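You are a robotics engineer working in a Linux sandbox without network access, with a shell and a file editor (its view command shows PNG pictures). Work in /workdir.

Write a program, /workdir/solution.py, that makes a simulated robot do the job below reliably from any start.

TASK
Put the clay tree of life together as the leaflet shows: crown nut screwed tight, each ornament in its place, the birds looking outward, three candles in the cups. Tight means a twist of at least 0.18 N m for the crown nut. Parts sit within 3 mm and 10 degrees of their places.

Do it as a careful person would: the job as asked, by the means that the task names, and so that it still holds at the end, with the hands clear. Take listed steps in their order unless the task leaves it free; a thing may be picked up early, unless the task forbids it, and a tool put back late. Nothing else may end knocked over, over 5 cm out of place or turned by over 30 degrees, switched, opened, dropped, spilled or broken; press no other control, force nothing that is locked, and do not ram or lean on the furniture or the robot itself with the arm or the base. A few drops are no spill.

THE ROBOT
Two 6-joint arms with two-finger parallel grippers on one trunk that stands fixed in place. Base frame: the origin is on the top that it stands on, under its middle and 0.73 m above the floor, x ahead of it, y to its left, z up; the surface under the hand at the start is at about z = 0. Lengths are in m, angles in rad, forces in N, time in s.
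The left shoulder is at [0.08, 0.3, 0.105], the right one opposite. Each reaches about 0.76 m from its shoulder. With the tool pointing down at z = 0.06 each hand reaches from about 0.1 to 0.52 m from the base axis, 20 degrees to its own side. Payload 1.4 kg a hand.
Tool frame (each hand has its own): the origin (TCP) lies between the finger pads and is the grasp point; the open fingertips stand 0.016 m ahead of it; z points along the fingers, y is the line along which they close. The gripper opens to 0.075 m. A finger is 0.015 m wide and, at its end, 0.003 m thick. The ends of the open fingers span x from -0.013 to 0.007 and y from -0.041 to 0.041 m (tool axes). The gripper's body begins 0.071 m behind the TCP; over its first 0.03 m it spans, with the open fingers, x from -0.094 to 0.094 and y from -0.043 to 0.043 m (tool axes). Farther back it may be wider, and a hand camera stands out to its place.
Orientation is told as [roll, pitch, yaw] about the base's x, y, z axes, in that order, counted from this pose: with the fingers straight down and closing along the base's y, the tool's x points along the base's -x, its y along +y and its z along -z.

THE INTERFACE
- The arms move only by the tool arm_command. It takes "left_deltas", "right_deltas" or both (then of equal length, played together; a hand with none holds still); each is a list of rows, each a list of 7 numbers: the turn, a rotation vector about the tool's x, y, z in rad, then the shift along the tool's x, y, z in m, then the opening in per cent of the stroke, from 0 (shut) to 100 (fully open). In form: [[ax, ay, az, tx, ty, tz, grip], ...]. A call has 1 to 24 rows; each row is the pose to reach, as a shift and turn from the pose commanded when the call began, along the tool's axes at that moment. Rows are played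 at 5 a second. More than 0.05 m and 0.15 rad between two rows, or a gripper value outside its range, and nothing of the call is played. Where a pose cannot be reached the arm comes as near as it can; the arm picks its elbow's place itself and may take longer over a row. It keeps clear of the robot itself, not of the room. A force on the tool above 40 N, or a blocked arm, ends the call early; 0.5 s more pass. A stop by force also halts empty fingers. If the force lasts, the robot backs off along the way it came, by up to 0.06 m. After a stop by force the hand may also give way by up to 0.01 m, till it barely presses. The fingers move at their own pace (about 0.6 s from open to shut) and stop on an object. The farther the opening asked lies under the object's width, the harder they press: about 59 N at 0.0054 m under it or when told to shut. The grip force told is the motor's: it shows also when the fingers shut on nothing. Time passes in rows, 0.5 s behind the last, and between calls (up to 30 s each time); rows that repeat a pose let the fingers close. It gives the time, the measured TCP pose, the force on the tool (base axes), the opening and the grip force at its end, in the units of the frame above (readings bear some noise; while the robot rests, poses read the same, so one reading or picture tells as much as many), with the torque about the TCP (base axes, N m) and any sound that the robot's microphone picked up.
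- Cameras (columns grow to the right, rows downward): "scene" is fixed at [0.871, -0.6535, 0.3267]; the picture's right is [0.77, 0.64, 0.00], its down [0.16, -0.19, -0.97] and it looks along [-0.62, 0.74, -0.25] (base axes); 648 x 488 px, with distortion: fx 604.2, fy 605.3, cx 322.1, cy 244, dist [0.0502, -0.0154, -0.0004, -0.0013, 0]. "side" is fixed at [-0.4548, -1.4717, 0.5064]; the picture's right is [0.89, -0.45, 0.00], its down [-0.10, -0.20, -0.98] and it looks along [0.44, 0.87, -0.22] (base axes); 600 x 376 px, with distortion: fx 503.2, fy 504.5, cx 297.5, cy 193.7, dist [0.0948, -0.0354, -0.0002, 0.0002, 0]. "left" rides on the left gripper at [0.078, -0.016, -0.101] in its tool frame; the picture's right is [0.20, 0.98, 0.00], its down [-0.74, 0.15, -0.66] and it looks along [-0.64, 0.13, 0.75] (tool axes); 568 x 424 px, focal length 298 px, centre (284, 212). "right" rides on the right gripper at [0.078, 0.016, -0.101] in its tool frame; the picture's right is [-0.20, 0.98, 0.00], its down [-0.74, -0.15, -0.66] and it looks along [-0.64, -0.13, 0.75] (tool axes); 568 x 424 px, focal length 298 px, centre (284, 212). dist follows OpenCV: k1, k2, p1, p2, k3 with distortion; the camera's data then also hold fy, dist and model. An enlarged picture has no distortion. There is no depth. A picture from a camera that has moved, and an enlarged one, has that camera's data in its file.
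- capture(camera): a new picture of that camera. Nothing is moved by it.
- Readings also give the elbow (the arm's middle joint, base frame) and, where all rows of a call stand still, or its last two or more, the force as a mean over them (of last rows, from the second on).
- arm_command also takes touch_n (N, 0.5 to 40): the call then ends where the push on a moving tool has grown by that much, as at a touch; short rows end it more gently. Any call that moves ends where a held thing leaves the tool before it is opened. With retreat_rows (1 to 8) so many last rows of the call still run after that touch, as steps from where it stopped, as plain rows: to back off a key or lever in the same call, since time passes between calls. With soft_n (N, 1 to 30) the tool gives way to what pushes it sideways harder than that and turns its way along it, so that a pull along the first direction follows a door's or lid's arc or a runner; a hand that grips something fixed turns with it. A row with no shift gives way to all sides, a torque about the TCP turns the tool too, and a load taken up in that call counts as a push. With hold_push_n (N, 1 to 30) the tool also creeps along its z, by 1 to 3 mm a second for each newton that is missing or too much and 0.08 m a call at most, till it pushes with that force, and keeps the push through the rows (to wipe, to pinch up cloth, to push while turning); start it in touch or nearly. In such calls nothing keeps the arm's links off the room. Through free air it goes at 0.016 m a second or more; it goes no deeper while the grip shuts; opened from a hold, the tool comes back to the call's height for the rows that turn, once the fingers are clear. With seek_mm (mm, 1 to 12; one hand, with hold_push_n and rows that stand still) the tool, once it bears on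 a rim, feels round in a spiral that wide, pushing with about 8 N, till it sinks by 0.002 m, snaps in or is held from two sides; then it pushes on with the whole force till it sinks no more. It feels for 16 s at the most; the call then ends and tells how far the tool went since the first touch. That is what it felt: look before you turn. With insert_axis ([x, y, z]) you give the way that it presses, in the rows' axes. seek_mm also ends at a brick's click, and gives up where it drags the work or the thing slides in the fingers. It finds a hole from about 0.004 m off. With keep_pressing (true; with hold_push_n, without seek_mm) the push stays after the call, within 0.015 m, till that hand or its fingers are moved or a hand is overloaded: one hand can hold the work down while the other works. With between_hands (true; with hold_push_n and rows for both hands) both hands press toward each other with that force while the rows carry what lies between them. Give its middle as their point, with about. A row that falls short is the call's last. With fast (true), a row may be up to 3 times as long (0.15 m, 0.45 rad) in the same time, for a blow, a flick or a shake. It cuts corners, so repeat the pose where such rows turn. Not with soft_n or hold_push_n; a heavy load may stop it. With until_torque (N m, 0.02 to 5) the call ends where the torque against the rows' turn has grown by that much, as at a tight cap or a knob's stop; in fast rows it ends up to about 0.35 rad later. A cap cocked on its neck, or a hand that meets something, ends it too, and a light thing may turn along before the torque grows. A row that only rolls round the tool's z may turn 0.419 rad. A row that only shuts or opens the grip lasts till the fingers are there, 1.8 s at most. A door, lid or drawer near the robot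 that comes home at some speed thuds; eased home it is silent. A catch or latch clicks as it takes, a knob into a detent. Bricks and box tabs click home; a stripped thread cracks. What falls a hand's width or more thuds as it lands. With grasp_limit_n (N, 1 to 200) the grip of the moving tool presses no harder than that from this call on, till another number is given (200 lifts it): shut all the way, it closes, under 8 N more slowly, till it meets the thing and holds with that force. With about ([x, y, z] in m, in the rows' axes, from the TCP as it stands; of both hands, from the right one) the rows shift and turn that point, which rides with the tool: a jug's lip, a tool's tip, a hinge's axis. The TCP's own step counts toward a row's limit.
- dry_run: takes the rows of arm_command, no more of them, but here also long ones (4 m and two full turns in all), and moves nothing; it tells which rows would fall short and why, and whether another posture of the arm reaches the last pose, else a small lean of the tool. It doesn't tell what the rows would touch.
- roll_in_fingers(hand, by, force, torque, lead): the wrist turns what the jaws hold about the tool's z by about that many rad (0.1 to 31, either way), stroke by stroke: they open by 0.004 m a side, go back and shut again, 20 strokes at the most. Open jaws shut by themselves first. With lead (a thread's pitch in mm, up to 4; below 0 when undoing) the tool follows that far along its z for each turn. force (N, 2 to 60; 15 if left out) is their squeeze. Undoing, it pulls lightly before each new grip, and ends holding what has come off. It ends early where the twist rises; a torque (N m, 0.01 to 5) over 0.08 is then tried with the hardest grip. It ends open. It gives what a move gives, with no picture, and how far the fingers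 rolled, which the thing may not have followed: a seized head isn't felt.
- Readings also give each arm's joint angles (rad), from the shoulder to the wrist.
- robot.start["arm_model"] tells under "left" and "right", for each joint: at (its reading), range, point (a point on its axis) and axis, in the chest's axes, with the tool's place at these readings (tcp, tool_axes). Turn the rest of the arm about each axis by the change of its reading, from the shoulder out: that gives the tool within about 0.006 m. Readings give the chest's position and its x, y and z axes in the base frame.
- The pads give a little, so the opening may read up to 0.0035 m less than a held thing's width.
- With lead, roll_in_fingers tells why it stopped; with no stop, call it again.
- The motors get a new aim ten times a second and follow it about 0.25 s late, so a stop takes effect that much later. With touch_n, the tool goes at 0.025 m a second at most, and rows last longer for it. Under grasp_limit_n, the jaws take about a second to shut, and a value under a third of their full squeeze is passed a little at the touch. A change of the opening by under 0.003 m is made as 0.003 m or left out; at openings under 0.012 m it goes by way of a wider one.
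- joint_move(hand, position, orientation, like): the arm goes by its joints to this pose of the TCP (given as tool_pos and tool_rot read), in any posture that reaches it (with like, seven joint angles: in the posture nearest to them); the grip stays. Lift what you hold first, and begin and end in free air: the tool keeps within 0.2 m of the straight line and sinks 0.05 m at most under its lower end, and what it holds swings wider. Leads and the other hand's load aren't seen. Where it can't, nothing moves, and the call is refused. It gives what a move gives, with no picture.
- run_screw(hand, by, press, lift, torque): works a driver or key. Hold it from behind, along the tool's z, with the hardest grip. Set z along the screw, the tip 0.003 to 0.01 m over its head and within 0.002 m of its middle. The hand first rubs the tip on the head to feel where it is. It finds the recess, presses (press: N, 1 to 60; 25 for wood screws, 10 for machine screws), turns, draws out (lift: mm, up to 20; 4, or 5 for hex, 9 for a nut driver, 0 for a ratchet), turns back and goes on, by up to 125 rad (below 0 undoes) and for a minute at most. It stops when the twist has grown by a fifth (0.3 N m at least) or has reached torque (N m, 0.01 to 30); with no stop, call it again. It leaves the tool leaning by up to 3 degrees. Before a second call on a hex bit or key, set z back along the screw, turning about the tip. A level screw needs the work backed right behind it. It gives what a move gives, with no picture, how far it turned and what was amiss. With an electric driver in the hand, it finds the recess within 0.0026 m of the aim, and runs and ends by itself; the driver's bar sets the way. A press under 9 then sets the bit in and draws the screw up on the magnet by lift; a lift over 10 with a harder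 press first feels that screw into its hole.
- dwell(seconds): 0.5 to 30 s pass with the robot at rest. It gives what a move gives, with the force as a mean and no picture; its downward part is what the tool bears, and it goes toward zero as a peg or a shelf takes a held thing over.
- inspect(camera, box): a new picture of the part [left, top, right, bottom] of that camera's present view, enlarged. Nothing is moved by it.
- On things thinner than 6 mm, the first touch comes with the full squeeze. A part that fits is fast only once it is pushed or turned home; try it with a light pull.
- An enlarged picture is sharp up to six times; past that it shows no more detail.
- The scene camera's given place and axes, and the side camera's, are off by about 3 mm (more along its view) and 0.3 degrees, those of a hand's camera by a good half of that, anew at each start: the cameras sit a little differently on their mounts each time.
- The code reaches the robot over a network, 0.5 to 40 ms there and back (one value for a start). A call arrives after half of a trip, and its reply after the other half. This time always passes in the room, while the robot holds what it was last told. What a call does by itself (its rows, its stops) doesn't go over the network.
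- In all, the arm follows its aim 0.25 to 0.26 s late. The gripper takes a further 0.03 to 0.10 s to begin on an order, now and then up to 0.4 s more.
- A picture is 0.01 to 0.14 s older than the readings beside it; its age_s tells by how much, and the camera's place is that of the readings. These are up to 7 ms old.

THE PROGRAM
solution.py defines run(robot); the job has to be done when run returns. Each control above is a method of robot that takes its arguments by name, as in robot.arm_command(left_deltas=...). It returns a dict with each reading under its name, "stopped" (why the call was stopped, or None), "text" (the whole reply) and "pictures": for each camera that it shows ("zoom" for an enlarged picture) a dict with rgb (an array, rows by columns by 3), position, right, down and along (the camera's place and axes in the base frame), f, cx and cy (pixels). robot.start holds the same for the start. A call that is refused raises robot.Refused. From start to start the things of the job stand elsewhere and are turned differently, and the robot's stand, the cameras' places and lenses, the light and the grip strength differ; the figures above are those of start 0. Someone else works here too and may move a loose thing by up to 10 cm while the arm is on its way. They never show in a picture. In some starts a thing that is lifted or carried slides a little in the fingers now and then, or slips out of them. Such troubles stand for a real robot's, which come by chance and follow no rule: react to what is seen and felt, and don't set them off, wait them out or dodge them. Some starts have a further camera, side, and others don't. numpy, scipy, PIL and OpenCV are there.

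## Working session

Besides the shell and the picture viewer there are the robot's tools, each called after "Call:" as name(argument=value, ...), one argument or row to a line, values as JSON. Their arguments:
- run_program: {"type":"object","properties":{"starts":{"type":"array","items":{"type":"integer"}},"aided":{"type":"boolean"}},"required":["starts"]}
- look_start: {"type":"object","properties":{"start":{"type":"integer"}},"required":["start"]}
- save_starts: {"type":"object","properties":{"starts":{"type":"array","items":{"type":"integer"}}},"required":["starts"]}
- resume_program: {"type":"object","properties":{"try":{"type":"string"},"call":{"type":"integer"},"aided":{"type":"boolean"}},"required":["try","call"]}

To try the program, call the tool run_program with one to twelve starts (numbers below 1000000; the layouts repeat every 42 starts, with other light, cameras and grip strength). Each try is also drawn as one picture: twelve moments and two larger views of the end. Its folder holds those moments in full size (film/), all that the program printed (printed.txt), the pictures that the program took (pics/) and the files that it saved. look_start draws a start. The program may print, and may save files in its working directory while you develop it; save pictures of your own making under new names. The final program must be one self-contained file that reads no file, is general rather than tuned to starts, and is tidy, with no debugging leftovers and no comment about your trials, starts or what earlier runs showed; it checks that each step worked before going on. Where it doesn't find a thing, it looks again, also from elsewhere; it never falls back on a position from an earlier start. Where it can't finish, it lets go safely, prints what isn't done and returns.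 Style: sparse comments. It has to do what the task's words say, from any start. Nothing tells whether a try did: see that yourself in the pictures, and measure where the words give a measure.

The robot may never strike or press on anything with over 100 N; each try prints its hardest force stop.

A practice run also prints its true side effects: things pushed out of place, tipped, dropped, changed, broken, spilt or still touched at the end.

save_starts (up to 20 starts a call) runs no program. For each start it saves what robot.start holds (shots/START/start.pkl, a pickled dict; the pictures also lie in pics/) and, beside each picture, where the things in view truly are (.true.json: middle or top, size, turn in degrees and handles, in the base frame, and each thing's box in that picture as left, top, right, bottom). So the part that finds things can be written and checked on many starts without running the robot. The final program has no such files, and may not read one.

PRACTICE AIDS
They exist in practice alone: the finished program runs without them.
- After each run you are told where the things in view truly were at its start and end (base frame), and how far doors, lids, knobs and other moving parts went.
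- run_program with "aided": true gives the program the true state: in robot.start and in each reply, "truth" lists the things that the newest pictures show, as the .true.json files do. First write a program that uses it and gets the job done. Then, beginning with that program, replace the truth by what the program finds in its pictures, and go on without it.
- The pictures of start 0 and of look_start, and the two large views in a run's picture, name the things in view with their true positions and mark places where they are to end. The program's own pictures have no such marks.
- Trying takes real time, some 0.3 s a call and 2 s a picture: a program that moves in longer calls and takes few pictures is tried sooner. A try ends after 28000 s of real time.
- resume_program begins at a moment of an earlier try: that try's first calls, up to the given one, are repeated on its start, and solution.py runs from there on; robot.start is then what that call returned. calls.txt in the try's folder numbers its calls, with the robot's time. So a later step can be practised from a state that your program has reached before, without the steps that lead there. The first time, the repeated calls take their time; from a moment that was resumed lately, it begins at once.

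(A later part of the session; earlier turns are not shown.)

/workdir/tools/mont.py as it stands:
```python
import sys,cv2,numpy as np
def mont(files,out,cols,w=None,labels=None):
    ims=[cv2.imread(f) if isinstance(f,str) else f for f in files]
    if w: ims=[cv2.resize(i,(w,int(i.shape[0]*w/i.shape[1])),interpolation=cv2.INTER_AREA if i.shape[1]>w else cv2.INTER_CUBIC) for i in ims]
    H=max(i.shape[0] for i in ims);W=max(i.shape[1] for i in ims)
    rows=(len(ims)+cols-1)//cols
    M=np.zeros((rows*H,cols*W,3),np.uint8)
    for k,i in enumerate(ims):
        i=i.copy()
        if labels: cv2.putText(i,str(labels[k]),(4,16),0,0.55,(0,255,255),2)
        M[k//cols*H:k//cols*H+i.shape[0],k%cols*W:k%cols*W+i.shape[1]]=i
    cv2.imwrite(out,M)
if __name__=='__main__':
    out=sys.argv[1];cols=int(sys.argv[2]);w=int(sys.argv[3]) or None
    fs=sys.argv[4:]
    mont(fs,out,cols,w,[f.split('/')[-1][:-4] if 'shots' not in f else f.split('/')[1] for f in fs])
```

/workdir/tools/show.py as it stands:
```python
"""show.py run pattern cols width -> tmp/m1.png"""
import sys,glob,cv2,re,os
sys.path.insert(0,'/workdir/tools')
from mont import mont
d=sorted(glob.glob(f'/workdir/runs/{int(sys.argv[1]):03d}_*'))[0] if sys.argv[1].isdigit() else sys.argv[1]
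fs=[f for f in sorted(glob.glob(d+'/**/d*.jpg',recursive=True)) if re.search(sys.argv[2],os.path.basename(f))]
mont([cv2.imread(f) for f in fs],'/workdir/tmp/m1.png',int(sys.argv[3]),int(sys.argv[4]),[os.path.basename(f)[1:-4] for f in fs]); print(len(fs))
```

```bash
cd /workdir && cat src/c_vision.py
```

```text
# ---------------------------------------------------------------- pictures

# Typical (red - green, green - blue) of each colour, as shares of the brightest channel.
TINTS = {BLUE: [(-0.1, -0.5), (-0.06, -0.28), (0.1, -0.25)], PINK: [(0.72, -0.28), (0.42, -0.2), (0.75, -0.13)],
         GREEN: [(-0.5, 0.52), (-0.28, 0.3), (-0.22, 0.52)], RED: [(0.73, 0.04), (0.48, 0.03), (0.73, 0.09)],
         ORANGE: [(0.62, 0.25), (0.5, 0.24)], YELLOW: [(0.05, 0.65), (0.02, 0.5), (0.2, 0.52), (0.35, 0.48), (0.48, 0.42)],
         TEAL: [(-0.58, -0.03), (-0.33, 0.0)], PURPLE: [(0.37, -0.54), (0.36, -0.38)],
         WOOD: [(0.32, 0.25), (0.22, 0.29), (0.1, 0.28), (0.25, 0.17)], GREY: [(0, 0), (0.1, 0.1), (-0.12, 0.08), (0.17, 0.03)]}


def tint_table():
    """For each hue and saturation, how far it belongs to each colour."""
    grid = np.stack(np.meshgrid(*[np.linspace(-1, 1, 129)] * 2, indexing="ij"), -1)
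    far = np.stack([((grid[..., None, :] - np.array(TINTS[c])) ** 2).sum(-1).min(-1) for c in sorted(TINTS)], -1)
    like = np.exp(-(far - far.min(-1, keepdims=True)) / 0.008)
    return (like / like.sum(-1, keepdims=True)).astype(np.float32)


def likeness_table():
    """How well one colour may pass for another in shade or glare; the last row is for no colour."""
    table = np.diag(np.arange(METAL + 2) < WOOD).astype(float)
    for a, b, share in ((ORANGE, YELLOW, 0.5), (ORANGE, RED, 0.5), (PINK, RED, 0.5), (GREEN, TEAL, 0.3), (BLUE, PURPLE, 0.3)):
        table[a, b] = table[b, a] = share
    return table


TINT_TABLE, ALIKE = tint_table(), likeness_table()


def tint(rgb, wood=(255, 1.0)):
    """Indices into the tint table. Bright orange pales to the colour of wood, but stays redder than wood as bright."""
    top = rgb.max(-1) + 3
    red, yellow = ((rgb[..., k] - rgb[..., k + 1]) / top for k in (0, 1))
    pale = (top > wood[0]) & (red > wood[1] + 0.055 - 0.001 * (top - wood[0])) & (red < 0.56) & (np.abs(yellow - 0.28) < 0.14)
    return tuple((64 * np.where(pale, orange, v) + 64.5).astype(int) for v, orange in zip((red, yellow), TINTS[ORANGE][0]))


def wood_tone(rgb):
    """The usual brightness of the wood in a picture, and its redness at that brightness."""
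    wood = rgb[TINT_TABLE[tint(rgb)][..., WOOD] > 0.5]
    if len(wood) < 200:
        return 255, 1.0
    level = np.sort(wood[:, 0])[len(wood) // 2]
    wood = wood[np.abs(wood[:, 0] - level) < 8]
    return max(level, 170), max(np.percentile(1 - wood[:, 1] / wood[:, 0], 80), 0.11)


def membership(rgb, colour, wood):
    """How far pixels (floats) are of this colour, from 0 to 1."""
    a, b = tint(rgb, wood)
    share = TINT_TABLE[a, b, np.minimum(colour, GREY)]
    return np.where(colour == DARK, np.clip((95 - rgb.max(-1)) / 30, 0, 1) * TINT_TABLE[a, b, WOOD:].sum(-1), share)


class View:
    """A picture with its camera. Slack is how far (m) things may show off their true places."""
    hands = []

    def __init__(self, picture):
        self.rgb = np.asarray(picture["rgb"], np.float32)
        self.wood = wood_tone(self.rgb[::6, ::6])
        axes = np.array([picture[k] for k in ("right", "down", "along")]).T
        self.pose, self.slack = pose(Rotation.from_matrix(axes).as_matrix(), picture["position"]), 5e-5
        self.f = float(picture["f"])
        self.centre = np.array([picture["cx"], picture["cy"]], float)
        self.size = np.array(self.rgb.shape[1::-1])

    def pixels(self, X):
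        """Where points of the camera's frame show."""
        return self.centre + self.f * X[..., :2] / np.maximum(X[..., 2:], 1e-3)

    def project(self, X):
        return self.pixels(apply(inv(self.pose), X))

    def rays(self, uv):
        return np.concatenate([(uv - self.centre) / self.f, np.ones(uv.shape[:-1] + (1,))], -1)

    def direction(self, uv):
        return unit(self.rays(uv) @ self.pose[:3, :3].T)

    def scale(self, X):
        """Pixels to the metre at a point."""
        return self.f / max(apply(inv(self.pose), X)[2], 0.06)

    def holds(self, uv, border=2):
        return ((uv > border) & (uv < self.size - border)).all(-1)

    def sample(self, uv):
        at = (uv - 0.5).astype(np.float32)
        return cv2.remap(self.rgb, at[..., 0], at[..., 1], cv2.INTER_LINEAR, borderMode=cv2.BORDER_REPLICATE)


class Outline:
    """One piece as a camera sees it."""

    def __init__(self, view, piece, T):
        X = apply(T, piece.points)
        self.colour = piece.colour
        self.whole = X[:, 2].min() > 0.01
        uv = view.pixels(X)
        self.low, self.high = uv.min(0), uv.max(0)
        self.shown = X[:, 2].max() > 0.01 and (self.high > 0).all() and (self.low < view.size).all()
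        if self.shown:
            order = cv2.convexHull(uv.astype(np.float32), returnPoints=False)[:, 0]
            self.corners, self.polygon = X[order], uv[order]
            normals = piece.planes[:, :3] @ T[:3, :3].T
            offset = piece.planes[:, 3] - normals @ T[:3, 3]
            nearness = -normals / np.where(offset == 0, 1e-9, offset)[:, None]
            self.front, self.back = nearness[offset > 0].T, nearness[offset <= 0].T
            self.shown = self.front.size > 0

    def samples(self, step):
        edges = np.roll(self.polygon, -1, 0) - self.polygon
        length = np.linalg.norm(edges, axis=1)
        ends = np.cumsum(length)
        at = np.arange(step / 2, ends[-1], step)
        k = np.searchsorted(ends, at)
        part = 1 - (ends[k] - at) / length[k]
        X = self.corners[k] + part[:, None] * (self.corners[(k + 1) % len(ends)] - self.corners[k])
        return X, edges[k, ::-1] * [1, -1] / length[k, None]


def outlines(view, shape, T):
    T = inv(view.pose) @ T
    return [o for o in (Outline(view, piece, T) for piece in shape) if o.shown]


def first_hit(view, shown, uv):
    """Which of the outlines each pixel shows, or -1."""
    rays = view.rays(uv)
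    nearest, who = np.zeros(len(uv)), np.full(len(uv), -1)
    for k, o in enumerate(shown):
        i = np.flatnonzero(((uv >= o.low) & (uv <= o.high)).all(1))
        if len(i):
            w = (rays[i] @ o.front).min(1)
            hit = (w > nearest[i]) & (w > (rays[i] @ o.back).max(1))
            nearest[i[hit]], who[i[hit]] = w[hit], k
    return who


def contour(view, shape, T, others, step):
    """Points of the shape's visible colour borders: place in the camera's frame, outward normal, both colours."""
    own = outlines(view, shape, T)
    parts = [(*o.samples(step), k) for k, o in enumerate(own) if o.whole]
    if not parts:
        return np.zeros((0, 3)), np.zeros((0, 2)), np.zeros(0, int), np.zeros(0, int)
    X, n = np.vstack([p[0] for p in parts]), np.vstack([p[1] for p in parts])
    owner = np.concatenate([np.full(len(p[0]), p[2]) for p in parts])
    keep = view.holds(view.pixels(X), 4)
    X, n, owner = X[keep], n[keep], owner[keep]
    uv = view.pixels(X)
    shown = own + others
    colours = np.array([o.colour for o in shown] + [-1])
    inner, outer, beyond = first_hit(view, shown, np.vstack([uv - 0.3 * n, uv + 0.7 * n, uv + 3 * n])).reshape(3, -1)
    keep = (inner == owner) & (colours[outer] != colours[owner]) & (colours[beyond] == colours[outer])
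    return X[keep], n[keep], colours[owner[keep]], colours[outer[keep]]


def joint_edges(strength, t, n):
    """Of the edges along each normal, keeps those that one common shift explains."""
    shifts = np.stack(np.meshgrid(t[1:-1], t[1:-1]), -1).reshape(-1, 2)
    shifts = shifts[np.linalg.norm(shifts, axis=1) <= t[-1]]
    k = np.round((n @ shifts.T - t[0]) / (t[1] - t[0])).astype(int)
    total = np.take_along_axis(strength, k, 1).sum(0) * (1 - 0.3 * (shifts ** 2).sum(1) / t[-1] ** 2)
    return strength * (np.abs(np.arange(len(t)) - k[:, [np.argmax(total)]]) <= 2)


def find_borders(view, uv, n, inside, outside, reach, near):
    """How far along each normal the border truly lies, and how clear it is (0 to 1).
    Metal has no colour of its own, so its borders count only where they are known to be near."""
    stride = max(1.0, reach / 14)
    half = int(np.ceil(reach / stride)) + 4
    t = np.arange(-half, half + 1) * stride
    rgb = view.sample(uv[:, None] + t[:, None] * n[:, None])
    own = membership(rgb, inside[:, None], view.wood)
    known = (outside >= 0) & (outside < WOOD) & (inside >= GREY)
    own[known] = 1 - membership(rgb[known], outside[known, None], view.wood)
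    sums = np.cumsum(own, 1)
    drop = (2 * sums[:, 3:-3] - sums[:, :-6] - sums[:, 6:]) / 3
    mids = t[3:-3] + stride / 2
    change = np.linalg.norm(rgb[:, 5:-1] + rgb[:, 4:-2] - rgb[:, 3:-3] - rgb[:, 2:-4], axis=2) / 2
    metal = inside == METAL
    drop[metal] = joint_edges(np.minimum(change[metal] / 40, 0.8), t[3:-3], n[metal]) if near and metal.any() else 0
    k = np.argmax(drop * (1 - 0.4 * (mids / t[-1]) ** 2), 1)
    rows = np.arange(len(uv))
    at, clear = mids[k], drop[rows, k]
    if stride == 1:
        fine = np.arange(-3.5, 3.6, 0.5)
        rgb = view.sample(uv[:, None] + (at[:, None] + fine)[..., None] * n[:, None])
        slope = ((rgb[:, 2:] - rgb[:, :-2]) ** 2).sum(2) ** 0.5
        j = 1 + np.argmax((slope * np.exp(-(fine[1:-1] / 3) ** 2))[:, 1:-1], 1)
        a, b, c = slope[rows, j - 1], slope[rows, j], slope[rows, j + 1]
        at = at + fine[j + 1] + 0.5 * np.clip((c - a) / np.maximum(4 * b - 2 * a - 2 * c, 1e-6), -1, 1)
    return at, np.clip(clear, 0, 1)


def information(turns, shifts, R=np.eye(3), lever=np.zeros(3)):
    """Weights of a belief with these spreads (rad, m) along the axes R; lever leads from its pivot to the thing's middle."""
    A = block_diag(R.T, R.T)
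    A[3:, :3] = R.T @ np.cross(lever, np.eye(3)).T
    A /= np.r_[np.broadcast_to(turns, 3), np.broadcast_to(shifts, 3)][:, None]
    return A.T @ A


class Fit:
    """A shape's pose, refined until its borders lie on those of the pictures.
    Each view may also slip sideways by its slack, and show all borders a little too far out or in."""

    def __init__(self, views, kind, T, belief, others, reaches):
        self.pose, self.slips = T, np.zeros((len(views), 3))
        self.weights, self.score = belief, 0.0
        hidden = [view.hands + [o for s, P in others for o in outlines(view, s, P)] for view in views]
        prior = block_diag(belief, *(np.diag(1 / np.square([v.slack, v.slack, 1.5e-4])) for v in views))
        for reach in reaches:
            matches = [m for k, view in enumerate(views) for m in self.match(k, view, kind, hidden[k], reach)]
            if not matches:
                return
            for _ in range(4):
                c = apply(self.pose, kind.centre)
                J, r, clear, noise, wide = (np.concatenate(v) for v in zip(*[self.errors(c, *m) for m in matches]))
                w = clear ** 2 * (clear > 0.25) / (1 + (r / wide) ** 2) ** 2 / noise ** 2
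                off = np.r_[gap(T, self.pose)[:3], c - apply(T, kind.centre), self.slips.ravel()]
                spread = inv(J.T @ (J * w[:, None]) + prior)
                step = -spread @ (J.T @ (w * r) + prior @ off)
                self.pose, self.slips = nudged(self.pose, step[:6], c), self.slips + step[6:].reshape(-1, 3)
        self.weights = inv(spread[:6, :6])
        self.score = float(np.sum((clear > 0.3) * np.exp(-(r / wide) ** 2)) / (len(r) + 8))

    def match(self, k, view, kind, hidden, reach):
        scale = view.scale(apply(self.pose, kind.centre))
        X, n, inside, outside = contour(view, kind.shape, self.pose, hidden, np.clip(scale * kind.radius / 30, 2, 6))
        if len(X) < 8:
            return []
        near, reach = reach <= 5, max(reach * MM * scale, 2.5)
        uv = view.pixels(X) + scale * self.slips[k, :2]
        at, clear = find_borders(view, uv, n, inside, outside, reach, near)
        slip = np.zeros((len(X), self.slips.size))
        slip[:, 3 * k:3 * k + 3] = scale * np.c_[n, np.ones(len(X))]
        return [(view, apply(inv(self.pose) @ view.pose, X), n, slip, (uv * n).sum(1) + at, clear, reach)]

    def errors(self, c, view, local, n, slip, goal, clear, reach):
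        P = apply(self.pose, local)
        X = apply(inv(view.pose), P)
        g = np.c_[n, -(n * X[:, :2]).sum(1) / X[:, 2]] * (view.f / X[:, 2:]) @ view.pose[:3, :3].T
        r = (view.pixels(X) * n).sum(1) + slip @ self.slips.ravel() - goal
        one = np.ones(len(r))
        return np.c_[np.cross(P - c, g), g, slip], r, clear, one * max(1.5, reach / 3), one * max(1.5, reach / 2)


# ---------------------------------------------------------------- finding things

def painted(view, items, shrink, border=0):
    """The colour that each pixel of a shrunk picture from above should have, or -1; items are shapes with poses."""
    canvas = np.full(view.size[::-1] // shrink + 2 * border, -1, np.int16)
    to_camera = inv(view.pose)
    for piece, X in sorted(((p, apply(T, p.points)) for shape, T in items for p in shape), key=lambda p: p[1][:, 2].max()):
        X = apply(to_camera, X)
        if X[:, 2].min() > 0.01:
            corners = cv2.convexHull(np.round((view.pixels(X) / shrink + border - 0.5) * 8).astype(np.int32))
            cv2.fillConvexPoly(canvas, corners, int(piece.colour), shift=3)
    return canvas


def grown(mask, radius):
    return cv2.distanceTransform((~mask).astype(np.uint8), cv2.DIST_L2, 3) <= radius


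class Patch:
    """Coloured pixels that hang together in a shrunk picture."""

    def __init__(self, view, shrink, colours, covered, mask):
        self.view, self.shrink, self.colours, self.covered, self.mask = view, shrink, colours, covered, mask
        self.pixels = (np.argwhere(mask)[:, ::-1] + 0.5) * shrink
        self.middle = self.pixels.mean(0)
        self.point = meet([view], [self.middle], 0.018)
        self.area = len(self.pixels) * (shrink / view.scale(self.point)) ** 2

    def might_be(self, kind):
        share = ALIKE[kind.colour, self.colours[self.mask]].mean()
        return share > 0.25 and 0.18 < self.area / kind.area < 3.5

    def match(self, kind, T, slip=None):
        """How well a kind in this pose covers the patch, and where its middle then shows.
        It is shifted by the slip (m) if one is given, else onto the patch."""
        canvas, middle = painted(self.view, [(kind.shape, T)], self.shrink, 40), apply(T, kind.centre)
        v, u = np.nonzero(canvas >= 0)
        own, u, v = canvas[v, u], u - 40, v - 40
        shift = np.zeros(2) if slip is None else slip * self.view.scale(middle) / self.shrink
        for again in range(3 * (slip is None), -1, -1):
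            x, y = u + round(shift[0]), v + round(shift[1])
            i = np.flatnonzero((x >= 0) & (y >= 0) & (x < self.mask.shape[1]) & (y < self.mask.shape[0]))
            inside = self.mask[y[i], x[i]].sum()
            i = i[~self.covered[y[i], x[i]] & (own[i] < WOOD)]
            if again and len(i):
                shift = self.middle / self.shrink - 0.5 - [u[i].mean(), v[i].mean()]
        score = ALIKE[own[i], self.colours[y[i], x[i]]].sum() / max(len(i) + len(self.pixels) - inside, 0.6 * len(u), 1)
        return score, self.view.project(middle) + shift * self.shrink


def find_patches(view, known, screens, shrink, scale):
    """The patches that neither known things explain nor screens cover, the largest first.
    A motley patch may be two things, so each of its main colours counts as a patch too."""
    size = view.size // shrink
    rgb = view.rgb[shrink // 2::shrink, shrink // 2::shrink][:size[1], :size[0]]
    colours = np.where(rgb.max(-1) > 28, TINT_TABLE[tint(rgb, view.wood)].argmax(-1), GREY)
    reach, expected = scale * MM / shrink, painted(view, known, shrink)
    covered = grown(painted(view, screens, shrink) >= 0, 2 * reach)
    for colour in range(WOOD):
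        covered |= grown(ALIKE[expected, colour] >= 0.5, 7 * reach) & (colours == colour)
    spare = (colours < WOOD) & ~covered
    spare &= grown(~grown(~spare, max(reach, 1)), 2 * reach + 1)
    count, labels = cv2.connectedComponents(grown(spare, 1.5 * reach).astype(np.uint8))
    found = []
    for mask in (spare & (labels == k) for k in range(1, count)):
        shares = np.bincount(colours[mask], minlength=WOOD) / max(mask.sum(), 1)
        parts = [mask & (colours == c) for c in range(WOOD) if 0.2 < shares[c] < 0.75]
        found += [Patch(view, shrink, colours, covered | mask & ~part, part) for part in [mask] + parts if part.sum() > 12]
    return sorted((p for p in found if p.area > 1e-4), key=lambda p: -p.area)


def meet(views, pixels, height):
    """The point nearest to the pixels' rays; the height only settles what they leave open."""
    A, b = 0.01 * np.outer(EZ, EZ), 0.01 * height * EZ
    for view, uv in zip(views, pixels):
        across = np.eye(3) - np.outer(view.direction(uv), view.direction(uv))
        A, b = A + across, b + across @ view.pose[:3, 3]
    return np.linalg.solve(A + 1e-9 * np.eye(3), b)


def hovers(points, others):
    low = np.r_[points[np.argmin(points[:, 2])] - 0.008 * EZ, 1]
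    return low[2] > 0 and not any((piece.planes @ inv(T) @ low).max() < 0.008 for shape, T in others for piece in shape)


def recognise(patches, kinds, others):
    """The kind and pose that best explain patches of one thing in one or more views, after their score."""
    views, guesses, best = [p.view for p in patches], [], (0.0, None, None)
    for kind in kinds:
        for rest in kind.attitudes:
            height = apply(rest, kind.centre)[2]
            T = shifted(rest, meet(views, [p.middle for p in patches], height) - height * EZ)
            scores, pixels = zip(*[p.match(kind, T) for p in patches])
            T = shifted(T, meet(views, pixels, height) - apply(T, kind.centre))
            guesses.append((np.mean(scores) + 0.02 * (rest[2, 2] > 0.99), kind, T))
    tried = []
    for _, kind, T in sorted(guesses, key=lambda g: -g[0]):
        if len(tried) < 4 and not any(k is kind and kind.apart(T, other) < 0.5 for k, other in tried):
            tried.append((kind, T))
            belief = information([0.1, 0.1, 0.3], [0.01, 0.01, 0.001 if len(views) == 1 else 0.01])
            fit = Fit(views, kind, T, belief, others, (12, 8, 5, 3, 2, 1) if kind.radius > 0.05 else (5, 3, 2, 1))
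            score = 0.65 * np.mean([p.match(kind, fit.pose, s[:2])[0] for p, s in zip(patches, fit.slips)]) + 0.35 * fit.score
            score += 0.03 * (fit.pose[2, 2] > 0.95) - 0.27 * hovers(apply(fit.pose, kind.points), others)
            best = max(best, (score, kind, fit.pose), key=lambda b: b[0])
    return best


def find_disc(view):
    """Where on the table a picture shows the foot's blue ring round its pink middle, after how clearly it does."""
    spots = np.mgrid[0.04:0.64:0.008, -0.64:0.56:0.008, 0:1].reshape(3, -1).T
    shares = {colour: membership(view.rgb, np.array(colour), view.wood) for colour in (BLUE, PINK)}
    scores = 0.0
    for colour, r, z, weight in ((PINK, 30, 22, 0.3), (BLUE, 48, 18, 0.35), (BLUE, 66, 16, 0.35), (BLUE, 90, 16, -0.4)):
        uv = view.project(spots[:, None] + np.c_[disc(0, 0, r, 20), np.full(20, z)] * MM)
        at = np.clip(uv, 0, view.size - 1).astype(int)
        scores = scores + weight * (shares[colour][at[..., 1], at[..., 0]] * view.holds(uv)).mean(1)
    return scores.max(), spots[np.argmax(scores)]


def find_board(views, masks, corners, places):
    """Where a pale board with these corners stands; places are tried first, masks tell where the hand shows."""
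    share = np.linspace(0.08, 0.92, 7)[:, None, None]
    sides = np.roll(corners, -1, 0) - corners
    rim = (corners + share * sides).reshape(-1, 3)
    outward = np.tile(unit(np.roll(sides, 1, 0)), (len(share), 1))

    def scores(poses, offset):
        total, count = 0.0, 0.3
        X = apply(poses, np.vstack([rim - offset * outward, rim + offset * outward]))
        for view, mask in zip(views, masks):
            local = apply(inv(view.pose), X)
            uv = view.pixels(local)
            at = np.clip(uv, 0, view.size - 1).astype(int)
            seen = view.holds(uv) & (local[..., 2] > 0.1) & (local[..., 2] < 0.7) & ~mask[at[..., 1], at[..., 0]]
            inner, outer = np.split(view.rgb.min(-1)[at[..., 1], at[..., 0]], 2, axis=1)
            seen = np.logical_and(*np.split(seen, 2, axis=1))
            total, count = total + seen * np.clip(7 * (inner - outer) / (inner + outer + 1), -1, 1), count + seen
        return (total / count).mean(1)

    best = places[np.argmax(scores(places, 0.008))]
    for step, offset in ((0.003, 0.005), (0.001, 0.003)):
        x = np.array(list(itertools.product(range(-4, 5), repeat=3))) * step
        poses = pose(spin(2, 4 * x[:, 2]) @ best[:3, :3], best[:3, 3] + x * [1, 1, 0])
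        found = scores(poses, offset)
        best = poses[np.argmax(found)]
    return found.max(), best
```

```bash
cd /workdir && cat src/d_world.py && cat src/b_shapes.py
```

```text
# ---------------------------------------------------------------- kinds of things

class Field:
    """Distances from a shape, kept on a grid."""

    def __init__(self, shape, cell):
        points = np.vstack([p.points for p in shape])
        self.cell, self.low = cell, points.min(0) - 12 * cell
        solid = np.zeros(np.ceil(np.ptp(points, axis=0) / cell).astype(int) + 25, bool)
        for piece in shape:
            a = ((piece.points.min(0) - self.low) / cell).astype(int)
            b = ((piece.points.max(0) - self.low) / cell).astype(int) + 2
            X = np.moveaxis(np.mgrid[a[0]:b[0], a[1]:b[1], a[2]:b[2]], 0, -1) * cell + self.low
            depth = (X @ piece.planes[:, :3].T + piece.planes[:, 3]).max(-1)
            solid[a[0]:b[0], a[1]:b[1], a[2]:b[2]] |= depth < 0.35 * cell
        self.far = (distance_transform_edt(~solid) * cell).astype(np.float32)
        self.skin = np.argwhere(solid & (distance_transform_edt(solid) < 1.5)) * cell + self.low

    def __call__(self, X):
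        at = (X - self.low) / self.cell
        inside = np.clip(at, 0, np.array(self.far.shape) - 1)
        i = (inside + 0.5).astype(int)
        return self.far[i[..., 0], i[..., 1], i[..., 2]] + 0.8 * self.cell * np.abs(at - inside).max(-1)


def finger_balls():
    balls = []
    for z, x0, x1, thick in ((14.7, -5.5, 6, 2.6), (11.5, -9, 6.3, 3), (8, -12, 6.5, 3.4), (4, -15, 6.8, 3.8), (-1, -19, 7, 4.4),
                             (-7, -23, 7.5, 5.2), (-14, -29, 8, 6.4), (-22, -35, 8.6, 9), (-31, -44, 9.5, 12), (-42, -70, 11, 18),
                             (-55, -94, 14, 26)):
        for x in np.linspace(x0 + thick / 2, x1 - thick / 2, int((x1 - x0 - thick) / (thick + 2)) + 2):
            balls.append((x, thick / 2, z, thick / 2))
    return np.array(balls) * MM


FINGER_BALLS = finger_balls()
TOPPLE = 0.006
HAND = {1: finger(1), -1: finger(-1), 0: palm()}


def hand_balls(hand, opening):
    """Balls (x, y, z, radius) in the tool's frame that fill the fingers, the gripper and its camera."""
    s = SIDE[hand]
    body = [(x, y, -88, 19) for x in (-78, -55, -30, -4) for y in (-27, 0, 27)] + [(-44, 0, z, 34) for z in (-120, -150)]
    camera = [(x, -s * x / 5, -112, 9) for x in (5, 20, 35, 50)] + [(84, -s * 17, -109, 23)]
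    one = FINGER_BALLS + [0, opening / 2, 0, 0]
    return np.vstack([np.array(camera + body) * MM, one, one * [1, -1, 1, 1]])


# A way to hold a part: the tool's pose in the part's frame, the width there, and how awkward it is.
Hold = namedtuple("Hold", "grasp width awkward")


def between_pads(X):
    """Middle and width of the points (tool's frame) that the pads would close on, and how easily they would slide out."""
    beyond = np.max([X[:, 2] - 0.016, X[:, 0] - 0.006, 0.6 * X[:, 2] - 0.8 * X[:, 0] - 0.014], 0)
    inner, outer = X[beyond < -0.002], X[beyond < 0.001]
    if len(inner) < 20 or np.ptp(outer[:, 1]) > np.ptp(inner[:, 1]) + 0.0015:
        return 0.0, 0.0, np.inf
    low, high = outer[:, 1].min(), outer[:, 1].max()
    one, other = outer[outer[:, 1] < low + 0.0012, ::2], outer[outer[:, 1] > high - 0.0012, ::2]
    skew = norm(one.mean(0) - other.mean(0)) / (high - low + MM)
    return (low + high) / 2, high - low, 40 * skew ** 2 + 20 / min(len(one), len(other))


def grips(centre, width, tilts, depths, frames=(np.eye(3),), ease=0.0):
    """Ways to hold a place (mm) on a part. A tilt above 0 lowers the camera; depth is how far the place lies from
    the TCP toward the fingertips."""
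    found = []
    for frame, tilt, depth in itertools.product(frames, tilts, depths):
        R = frame @ DOWN @ spin(1, -tilt * DEG)
        place = (np.array(centre) - R @ [-2 + depth / 6, 0, depth]) * MM
        found.append(Hold(pose(R, place), width * MM, ease + abs(tilt - 15) / 90 + (depth - min(depths)) / 20))
    return found


class Kind:
    """A sort of thing. Copies are its turns about z that look alike; rests and leans are the tilts (degrees) at which
    it may lie, leans only by chance and at any of the rolls about its z; a pinned one cannot stand on the table.
    Lays are the poses in which it may be set down, each with the pose that it then sinks to and how unwelcome it is."""

    def __init__(self, name, shape, colour=None, cell=1.0, copies=1, holds=(), rests=(0,), leans=(), rolls=(0,), pinned=False, squeeze=25):
        self.name, self.shape, self.colour = name, shape, colour
        self.pinned, self.squeeze = pinned, squeeze
        self.points = np.vstack([p.points for p in shape])
        self.centre = (self.points.min(0) + self.points.max(0)) / 2
        self.radius = float(np.linalg.norm(self.points - self.centre, axis=1).max())
        self.field = Field(shape, cell * MM)
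        skin = self.field.skin
        self.area = 0.27 * len(skin) * (cell * MM) ** 2
        self.balls = skin[np.unique((skin / (3.5 * cell * MM + 0.002)).round(), axis=0, return_index=True)[1]]
        self.round = copies > 2
        self.copies = pose(spin(2, np.arange(copies) * 2 * np.pi / copies))
        self.rests = [self.resting(spin(0, tilt * DEG)) for tilt in rests]
        self.snap = 0.22 if leans else 0.4
        self.lays = [(rest, rest, 0.5 if tilt else 6.0 * self.pinned) for tilt, rest in zip(rests, self.rests) if tilt != 180] * 2
        self.lays += [(shifted(self.resting(spin(0, (tilt + off) * DEG)), TOPPLE * EZ), rest, 2.5)
                      for tilt, rest in zip(rests, self.rests) for off in (-11, 11) if tilt % 180]
        self.attitudes = [self.resting(spin(2, yaw * DEG) @ spin(0, tilt * DEG) @ spin(2, roll * DEG)) for tilt in (*rests, *leans)
                          for roll in (rolls if tilt in leans and tilt % 180 else [0])
                          for yaw in range(0, 360 if tilt % 180 else max(360 // copies, 45), 15)]
        self.holds = [h for h in holds if self.closes(h)]

    def closes(self, hold):
        balls = hand_balls("left", hold.width + 4 * MM)
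        return (self.field(apply(hold.grasp, balls[:, :3])) - balls[:, 3]).min() > 0

    def spare_holds(self, T):
        """Further ways to shift it as it lies in this pose: from above, wherever two faces oppose each other."""
        skin, found = apply(T, self.field.skin), []
        for yaw, tilt in itertools.product(range(0, 360, 15), range(-45, 46, 15)):
            R = spin(2, yaw * DEG) @ DOWN @ spin(1, -tilt * DEG)
            tip = np.r_[apply(T, self.centre)[:2], skin[:, 2].min() + 0.003 + 0.006 * abs(R[2, 0])]
            sure = []
            for shift in np.arange(-0.024, 0.025, 0.003):
                tool = pose(R, tip + shift * unit(R[:, 0] * [1, 1, 0]) - 0.016 * R[:, 2])
                middle, width, slippery = between_pads(apply(inv(tool), skin))
                awkward = 0.6 + slippery + abs(tilt) / 90 + 20 * abs(shift) + 50 * max(width - 0.03, 0)
                if 0.003 < width < 0.055 and slippery < 3:
                    sure.append(Hold(inv(T) @ tool @ pose(None, middle * EY), 0.002 * np.round(width / 0.002), awkward))
            found += sorted(filter(self.closes, sure), key=lambda hold: hold.awkward)[:1]
        return found

    def resting(self, R):
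        """The pose in which it stands turned by R on the table, its middle over the origin."""
        middle = R @ self.centre
        return pose(R, [-middle[0], -middle[1], -(self.points @ R[2]).min()])

    def apart(self, A, B):
        """The angle between two attitudes, as far as they can be told apart."""
        if self.round:
            return angle(A[:3, 2], B[:3, 2])
        return norm(gap(self.like(A, B), B)[:3])

    def like(self, T, model):
        """Of the poses that look the same as T, the one that is turned most like the model."""
        M = T[:3, :3].T @ model[:3, :3]
        a, step = np.arctan2(M[1, 0] - M[0, 1], M[0, 0] + M[1, 1]), 2 * np.pi / len(self.copies)
        return T @ pose(spin(2, a if self.round else step * np.round(a / step)))

    def settled(self, T):
        """A measured pose made level and set on the table, where it nearly is so."""
        up, middle = T[2, :3], apply(T, self.centre)
        for rest in self.rests:
            true = rest[2, :3]
            if self.round:
                true = spin(2, np.arctan2(up[1], up[0]) - np.arctan2(true[1], true[0])) @ true
            if angle(true, up) < self.snap:
                T = nudged(T, np.r_[turn_of(swing(T[:3, :3] @ true, EZ)), 0, 0, 0], middle)
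        low = apply(T, self.points)[:, 2].min()
        return shifted(T, -low * EZ) if low < 0.004 else T


def make_kinds():
    steep, any_way = range(-60, 61, 10), [*range(-60, 61, 10), -135, -120, -105, -90, -75, 75, 90, 105, 120, 135]
    both = [spin(2, 0.0), spin(2, np.pi)]

    def across(slope):
        return [spin(1, -slope * DEG) @ spin(2, a) for a in (np.pi / 2, -np.pi / 2)]

    flat = [s * t for s in (-1, 1) for t in (50, 60, 70, 80, 90, 100)]
    perch = (grips((2, 0, 28.5), 14, range(-120, 121, 15), (3, 9), both)
             + grips((-16, 0, 37), 8.6, flat, (8, 11, 13), across(44), 0.2)
             + grips((2.5, 0, 26), 24.5, flat, (8, 11, 13), across(20), 0.6))
    ornament = dict(copies=24, pinned=True)
    kinds = [
        Kind("foot", foot(), BLUE, 2, 2, holds=grips((0, 0, 112), 5.6, range(-90, 91, 10), (2,))
             + grips((0, 0, 112), 9, range(-90, 91, 10), (2,), [spin(2, np.pi / 2)]), squeeze=200),
        Kind("long bough", long_bough(), BLUE, 1.5, 2, leans=(92, 180), squeeze=200,
             holds=grips((48, 0, 31), 7, steep, (4,)) + grips((-48, 0, 31), 7, steep, (4,), ease=0.4)),
        Kind("short bough", short_bough(), BLUE, 1, 2, leans=(60, 90, 117, 180), squeeze=40, holds=grips((0, 0, 14), 33.2, steep, (5, 9))
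             + grips((52, 0, 33), 14.7, range(-60, 61, 20), (6,), spin(2, np.radians(range(0, 360, 45))), 2.0)),
        Kind("bead", bead(), ORANGE, copies=24, holds=grips((0, 0, 21), 34, any_way, (2, 8)), rests=(0, 90)),
        Kind("crown nut", nut(), YELLOW, copies=24, holds=grips((0, 0, 25), 30, any_way, (2, 8)), rests=(0, 90, 180)),
        Kind("candle", candle(), PURPLE, copies=24, rests=(0, 90),
             holds=grips((0, 0, 46), 18, any_way, (3, 8, 11)) + grips((0, 0, 34), 18, steep, (3, 8, 11), ease=0.1)),
        Kind("pomegranate", pomegranate(), RED, holds=grips((0, 0, 26.6), 28, any_way, (3, 8)),
             rests=(0, 68), leans=(95, 121, 146, 180), **ornament),
        Kind("cactus", cactus(), GREEN, holds=grips((0, 0, 33), 24.5, any_way, (3, 8)),
             rests=(0, 91), leans=(65, 128, 180), **ornament)]
    for name, colour in (("pink flower", PINK), ("orange flower", ORANGE)):
        kinds.append(Kind(name, flower(colour), colour, holds=grips((0, 0, 26.7), 29.5, any_way, (3, 8)),
                          rests=(0, 59, 93, 180), leans=(125, 160), **ornament))
    for name, colour in (("teal bird", TEAL), ("yellow bird", YELLOW)):
        kinds.append(Kind(name, bird(colour), colour, holds=perch, rests=(90, -90), pinned=True,
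                          leans=(0, 65, 117, 180), rolls=range(0, 360, 30)))
    kinds += [Kind("leaflet", leaflet(), cell=4), Kind("pin rack", rack(60, 115), cell=2), Kind("candle rack", rack(30, 85), cell=2),
              Kind("arm mount", arm_mount(), cell=3), Kind("pole", pole(), cell=4)]
    return {kind.name: kind for kind in kinds}


class Thing:
    """A thing on the table or on its host; one that was seen only once keeps that patch."""

    def __init__(self, kind, T=np.eye(4), glimpse=None):
        self.kind, self.pose, self.glimpse = kind, T, glimpse
        self.host = None

    @property
    def points(self):
        return apply(self.pose, self.kind.points)

    @property
    def centre(self):
        return apply(self.pose, self.kind.centre)

    @property
    def balls(self):
        return apply(self.pose, self.kind.balls)

    def carried_by(self, other):
        return self is other or (self.host is not None and self.host.carried_by(other))


def distances(things, X, radii):
    """How far each set of balls (X: sets, balls, 3) stays from the things; no more than 0.04 m is told."""
    flat = X.reshape(-1, 3)
    radii = np.broadcast_to(radii, X.shape[:-1]).ravel()
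    least = np.full(len(flat), 0.04)
    low, high = (flat - radii[:, None] - 0.04).T.copy(), (flat + radii[:, None] + 0.04).T.copy()
    for thing in things:
        a, b = thing.points.min(0), thing.points.max(0)
        i = np.flatnonzero((low[2] < b[2]) & (low[1] < b[1]) & (high[1] > a[1]) & (low[0] < b[0]) & (high[0] > a[0]))
        if len(i):
            least[i] = np.minimum(least[i], thing.kind.field(apply(inv(thing.pose), flat[i])) - radii[i])
    return least.reshape(X.shape[:-1]).min(-1)


LINK_RADII = np.array([40, 40, 48, 44, 36, 34, 34, 34, 42, 40, 38, 36]) * MM


def link_balls(points, axes):
    """Middles of the balls that fill upper arm, forearm and wrist, from the joints' points and axes."""
    def between(a, b, shares):
        return a[..., None, :] + np.array(shares)[:, None] * (b - a)[..., None, :]
    shoulder, elbow, knuckle, wrist = (points[..., j, :] for j in (1, 2, 3, 4))
    crook = elbow + 0.06 * np.cross(unit(knuckle - elbow), axes[..., 2, :])
    return np.concatenate([between(shoulder, elbow, (0.55, 0.77, 1)), between(crook, knuckle, np.linspace(0, 1, 6)),
                           between(knuckle, wrist, (0.5, 1)), (wrist + 0.044 * axes[..., 4, :])[..., None, :]], -2)


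# ---------------------------------------------------------------- shapes
# A shape is a list of convex pieces of one colour each. Sizes are in mm; z runs up from a part's lowest point.

BLUE, PINK, GREEN, RED, ORANGE, YELLOW, TEAL, PURPLE, WOOD, GREY, DARK, METAL = range(12)


class Piece:
    def __init__(self, colour, points):
        hull = ConvexHull(np.asarray(points, float) * MM)
        self.colour = colour
        self.points = hull.points[hull.vertices]
        self.planes = np.unique(hull.equations.round(7), axis=0)


def lathe(colour, profile, x=0.0, y=0.0, sides=32):
    a = np.arange(sides) * 2 * np.pi / sides
    return Piece(colour, [(x + r * np.cos(t), y + r * np.sin(t), z) for r, z in profile for t in a])


def slab(colour, outline, y0, y1):
    return Piece(colour, [(x, y, z) for x, z in outline for y in (y0, y1)])


def block(colour, xs, ys, zs):
    return Piece(colour, list(itertools.product(xs, ys, zs)))


def rod(colour, a, b, r, end=None, sides=16):
    """A round bar between two points of the xz plane, of radius r, or from r to end."""
    a, b = np.array([a[0], 0, a[1]], float), np.array([b[0], 0, b[1]], float)
    t = np.arange(sides)[:, None] * 2 * np.pi / sides
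    ring = np.cos(t) * EY + np.sin(t) * np.cross(EY, unit(b - a))
    return Piece(colour, np.vstack([a + r * ring, b + (r if end is None else end) * ring]))


def bevelled(colour, outline, half, bevel):
    outline = np.array(outline, float)
    inner = outline - bevel * unit(outline - outline.mean(0))
    layers = ((outline, half - bevel), (0.7 * outline + 0.3 * inner, half - 0.3 * bevel), (inner, half))
    return Piece(colour, [(x, s * y, z) for ring, y in layers for x, z in ring for s in (-1, 1)])


def lobes(colour, count, profile, width):
    """Ribs round the z axis; the profile gives their crests."""
    top = max(r for r, _ in profile)
    t = np.radians([-80, -50, -25, 0, 25, 50, 80])
    lobe = [((top - width + width * np.cos(a)) * r / top, width * np.sin(a) * r / top, z) for r, z in profile for a in t]
    lobe = np.array(lobe + [(0, 0, profile[0][1]), (0, 0, profile[-1][1])])
    return [Piece(colour, lobe @ spin(2, 2 * np.pi * k / count).T) for k in range(count)]


def disc(x, z, r, sides=12):
    return [(x + r * np.cos(a), z + r * np.sin(a)) for a in np.arange(sides) * 2 * np.pi / sides]


def leaf(x, z, slope, length, width):
    along, across = np.array([np.cos(slope), np.sin(slope)]), np.array([-np.sin(slope), np.cos(slope)])
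    rim = ((-1, 0), (-0.25, 0.95), (0.15, 0.95), (1, 0), (0.15, -0.95), (-0.25, -0.95))
    return [(x, z) + along * length * s + across * width * t for s, t in rim]


def pin():
    return lathe(METAL, [(1.7, 0), (2.5, 0.9), (2.5, 15)], sides=16)


def socket(x, y, top):
    return lathe(GREEN, [(7.35, top - 19.5), (7.35, top)], x, y)


def foot():
    return [lathe(BLUE, [(73.1, 0), (74, 13), (72.7, 15.3), (40.1, 18.3)], sides=64),
            lathe(PINK, [(40.1, 18.3), (22.9, 25.4)], sides=48), lathe(PINK, [(22.9, 25.4), (16, 43.2)]),
            lathe(PINK, [(16, 43.2), (17.1, 51)]), block(DARK, (-4.5, 4.5), (-2.8, 2.8), (51, 139)),
            lathe(METAL, [(3, 139), (3, 149)], sides=16),
            *(socket(x, y, 36.9) for x in (-36, 36) for y in (-41, 41))]


def bough(path, leaves, extras):
    half = [rod(BLUE, a, b, 6.8) for a, b in zip(path, path[1:])] + extras
    half += [slab(GREEN, leaf(x, z, -26 * DEG, 10.8, 4.8), s * 5.5, s * 7.8) for x, z in leaves for s in (-1, 1)]
    hub = [lathe(BLUE, [(14.8, 0), (17.85, 5), (17.85, 21.1), (14.8, 26)]), block(METAL, (-5.4, 5.4), (-3.6, 3.6), (25, 26.05))]
    return hub + half + [Piece(p.colour, p.points * [-1, 1, 1] / MM) for p in half]


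def long_bough():
    crest = [slab(GREEN, leaf(48 + 23.8 * np.sin(a), 31 + 23.8 * np.cos(a), np.pi / 2 - a, 7.9, 4.7), -1.8, 1.8)
             for a in np.radians([-35, 0, 35])]
    extras = [bevelled(BLUE, disc(48, 31, 18.1), 3.2, 2.5), slab(RED, disc(48, 31, 4.3), -4.2, 4.2), socket(90, 0, 33.8),
              lathe(YELLOW, [(7.5, 32.5), (15, 36.8)], 135), lathe(YELLOW, [(15.05, 36.8), (15.05, 53.3), (14.1, 54)], 135), *crest]
    path = [(10, 14.8), (45.5, 7.6), (116, 7.6), (131, 15.3), (135, 22), (135, 32.5)]
    return bough(path, [(42.2, 8.7), (66.1, 8), (115, 8)], extras)


def short_bough():
    return bough([(10, 14), (36.5, 8.8), (49.6, 10.5), (52, 16), (52, 22)], [(34.2, 9.6)], [socket(52, 0, 41.5)])


def pomegranate():
    return [pin(), lathe(RED, [(6.2, 14.9), (12.7, 19), (14, 21.6), (14, 31.8), (12.4, 34.8), (4, 40)]),
            lathe(YELLOW, [(3.9, 40), (5.65, 44.1)], sides=12)]


def cactus():
    return [pin(), *lobes(GREEN, 12, [(8.4, 15.2), (12.5, 19.3), (12.5, 43.5), (10.55, 47.25), (4.1, 51)], 2.5),
            lathe(PINK, [(3.45, 51), (5.05, 54.2)], sides=10)]


def flower(colour):
    return [pin(), lathe(colour, [(7, 15.3), (7, 21)]),
            *lobes(colour, 8, [(13.1, 21), (15.3, 22.5), (15.3, 30.9), (14.2, 32)], 4.35),
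            lathe(GREY, [(5.9, 32), (5.1, 34.1), (2.5, 35.4)], sides=16)]


def bird(colour):
    body = [(-8, 19.8), (7.3, 19), (11.8, 21.5), (14.25, 26.5), (15, 29.5), (11.6, 35.6), (4.2, 37.1), (-9.8, 34.9), (-11.9, 31.8)]
    wing = [(-9.3, 31.1), (1.8, 33.1), (5.7, 30.7), (7.1, 28.6), (6.4, 25.9), (2.4, 23), (-0.9, 23.3)]
    return [pin(), lathe(colour, [(7, 15), (7, 20)]), bevelled(colour, body, 7, 3),
            bevelled(colour, [(-9.8, 26.4), (-7.2, 34.1), (-19.25, 45.9), (-24.55, 39)], 4.2, 1),
            lathe(colour, [(5.5, 34.7), (6.95, 36.6), (6.95, 43.15), (5.5, 45.4), (1.5, 47.4)], 10, sides=20),
            rod(ORANGE, (16, 41), (24.1, 41), 2.85, 0.3, sides=10), slab(GREY, wing, -7.2, 7.2)]


def candle():
    return [lathe(PURPLE, [(8.5, 0), (9, 0.5), (9, 61.8), (2.8, 68)])]


def bead():
    return [lathe(ORANGE, [(14, 0), (17.5, 8), (17.5, 28), (14, 36)])]


def nut():
    return [lathe(PINK, [(12, 0), (12, 12.5)]), lathe(YELLOW, [(11, 12.5), (15, 16.8)]),
            lathe(YELLOW, [(15.05, 16.8), (15.05, 33.3), (14.1, 34)])]


def finger(side):
    """A little oversize, in the tool's frame, with the inner face at y = 0."""
    cuts = [(17.5, -7, 7.5, 3.7), (-16, -32, 9.5, 8), (-32, -47, 11, 13.5), (-50, -90, 13.5, 24), (-62, -96, 15, 30)]
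    return [Piece(DARK, [(x, side * y, z) for z, x0, x1, thick in pair for x in (x0, x1) for y in (0, thick)])
            for pair in zip(cuts, cuts[1:])]


def palm():
    return [block(DARK, (-97, 5), (-52, 52), (-85, -61))]


def leaflet():
    return [slab(GREY, [(0, 0), (205, 0), (152, 260), (148, 260)], -211, 211)]


def rack(x, y):
    return [block(WOOD, (-x, x), (-y, y), (0, 20))]


def arm_mount():
    plate = [(-100, 0), (100, 0), (100, 22), (45, 70), (-45, 70), (-100, 22)]
    return [Piece(DARK, [(x, y, z) for x in (-37, 37) for y, z in plate]), lathe(DARK, [(45, 0), (45, 70), (55, 80), (55, 145)], sides=12)]


def pole():
    return [lathe(DARK, [(57, 0), (57, 105)], sides=12), lathe(DARK, [(32, 105), (32, 600)], sides=12)]
```

```bash
cd /workdir && python tools/show.py runs/046_start1162 'd00(8[4-9]|9[0-9])|d010[0-1]' 5 380
```

```text
18
```

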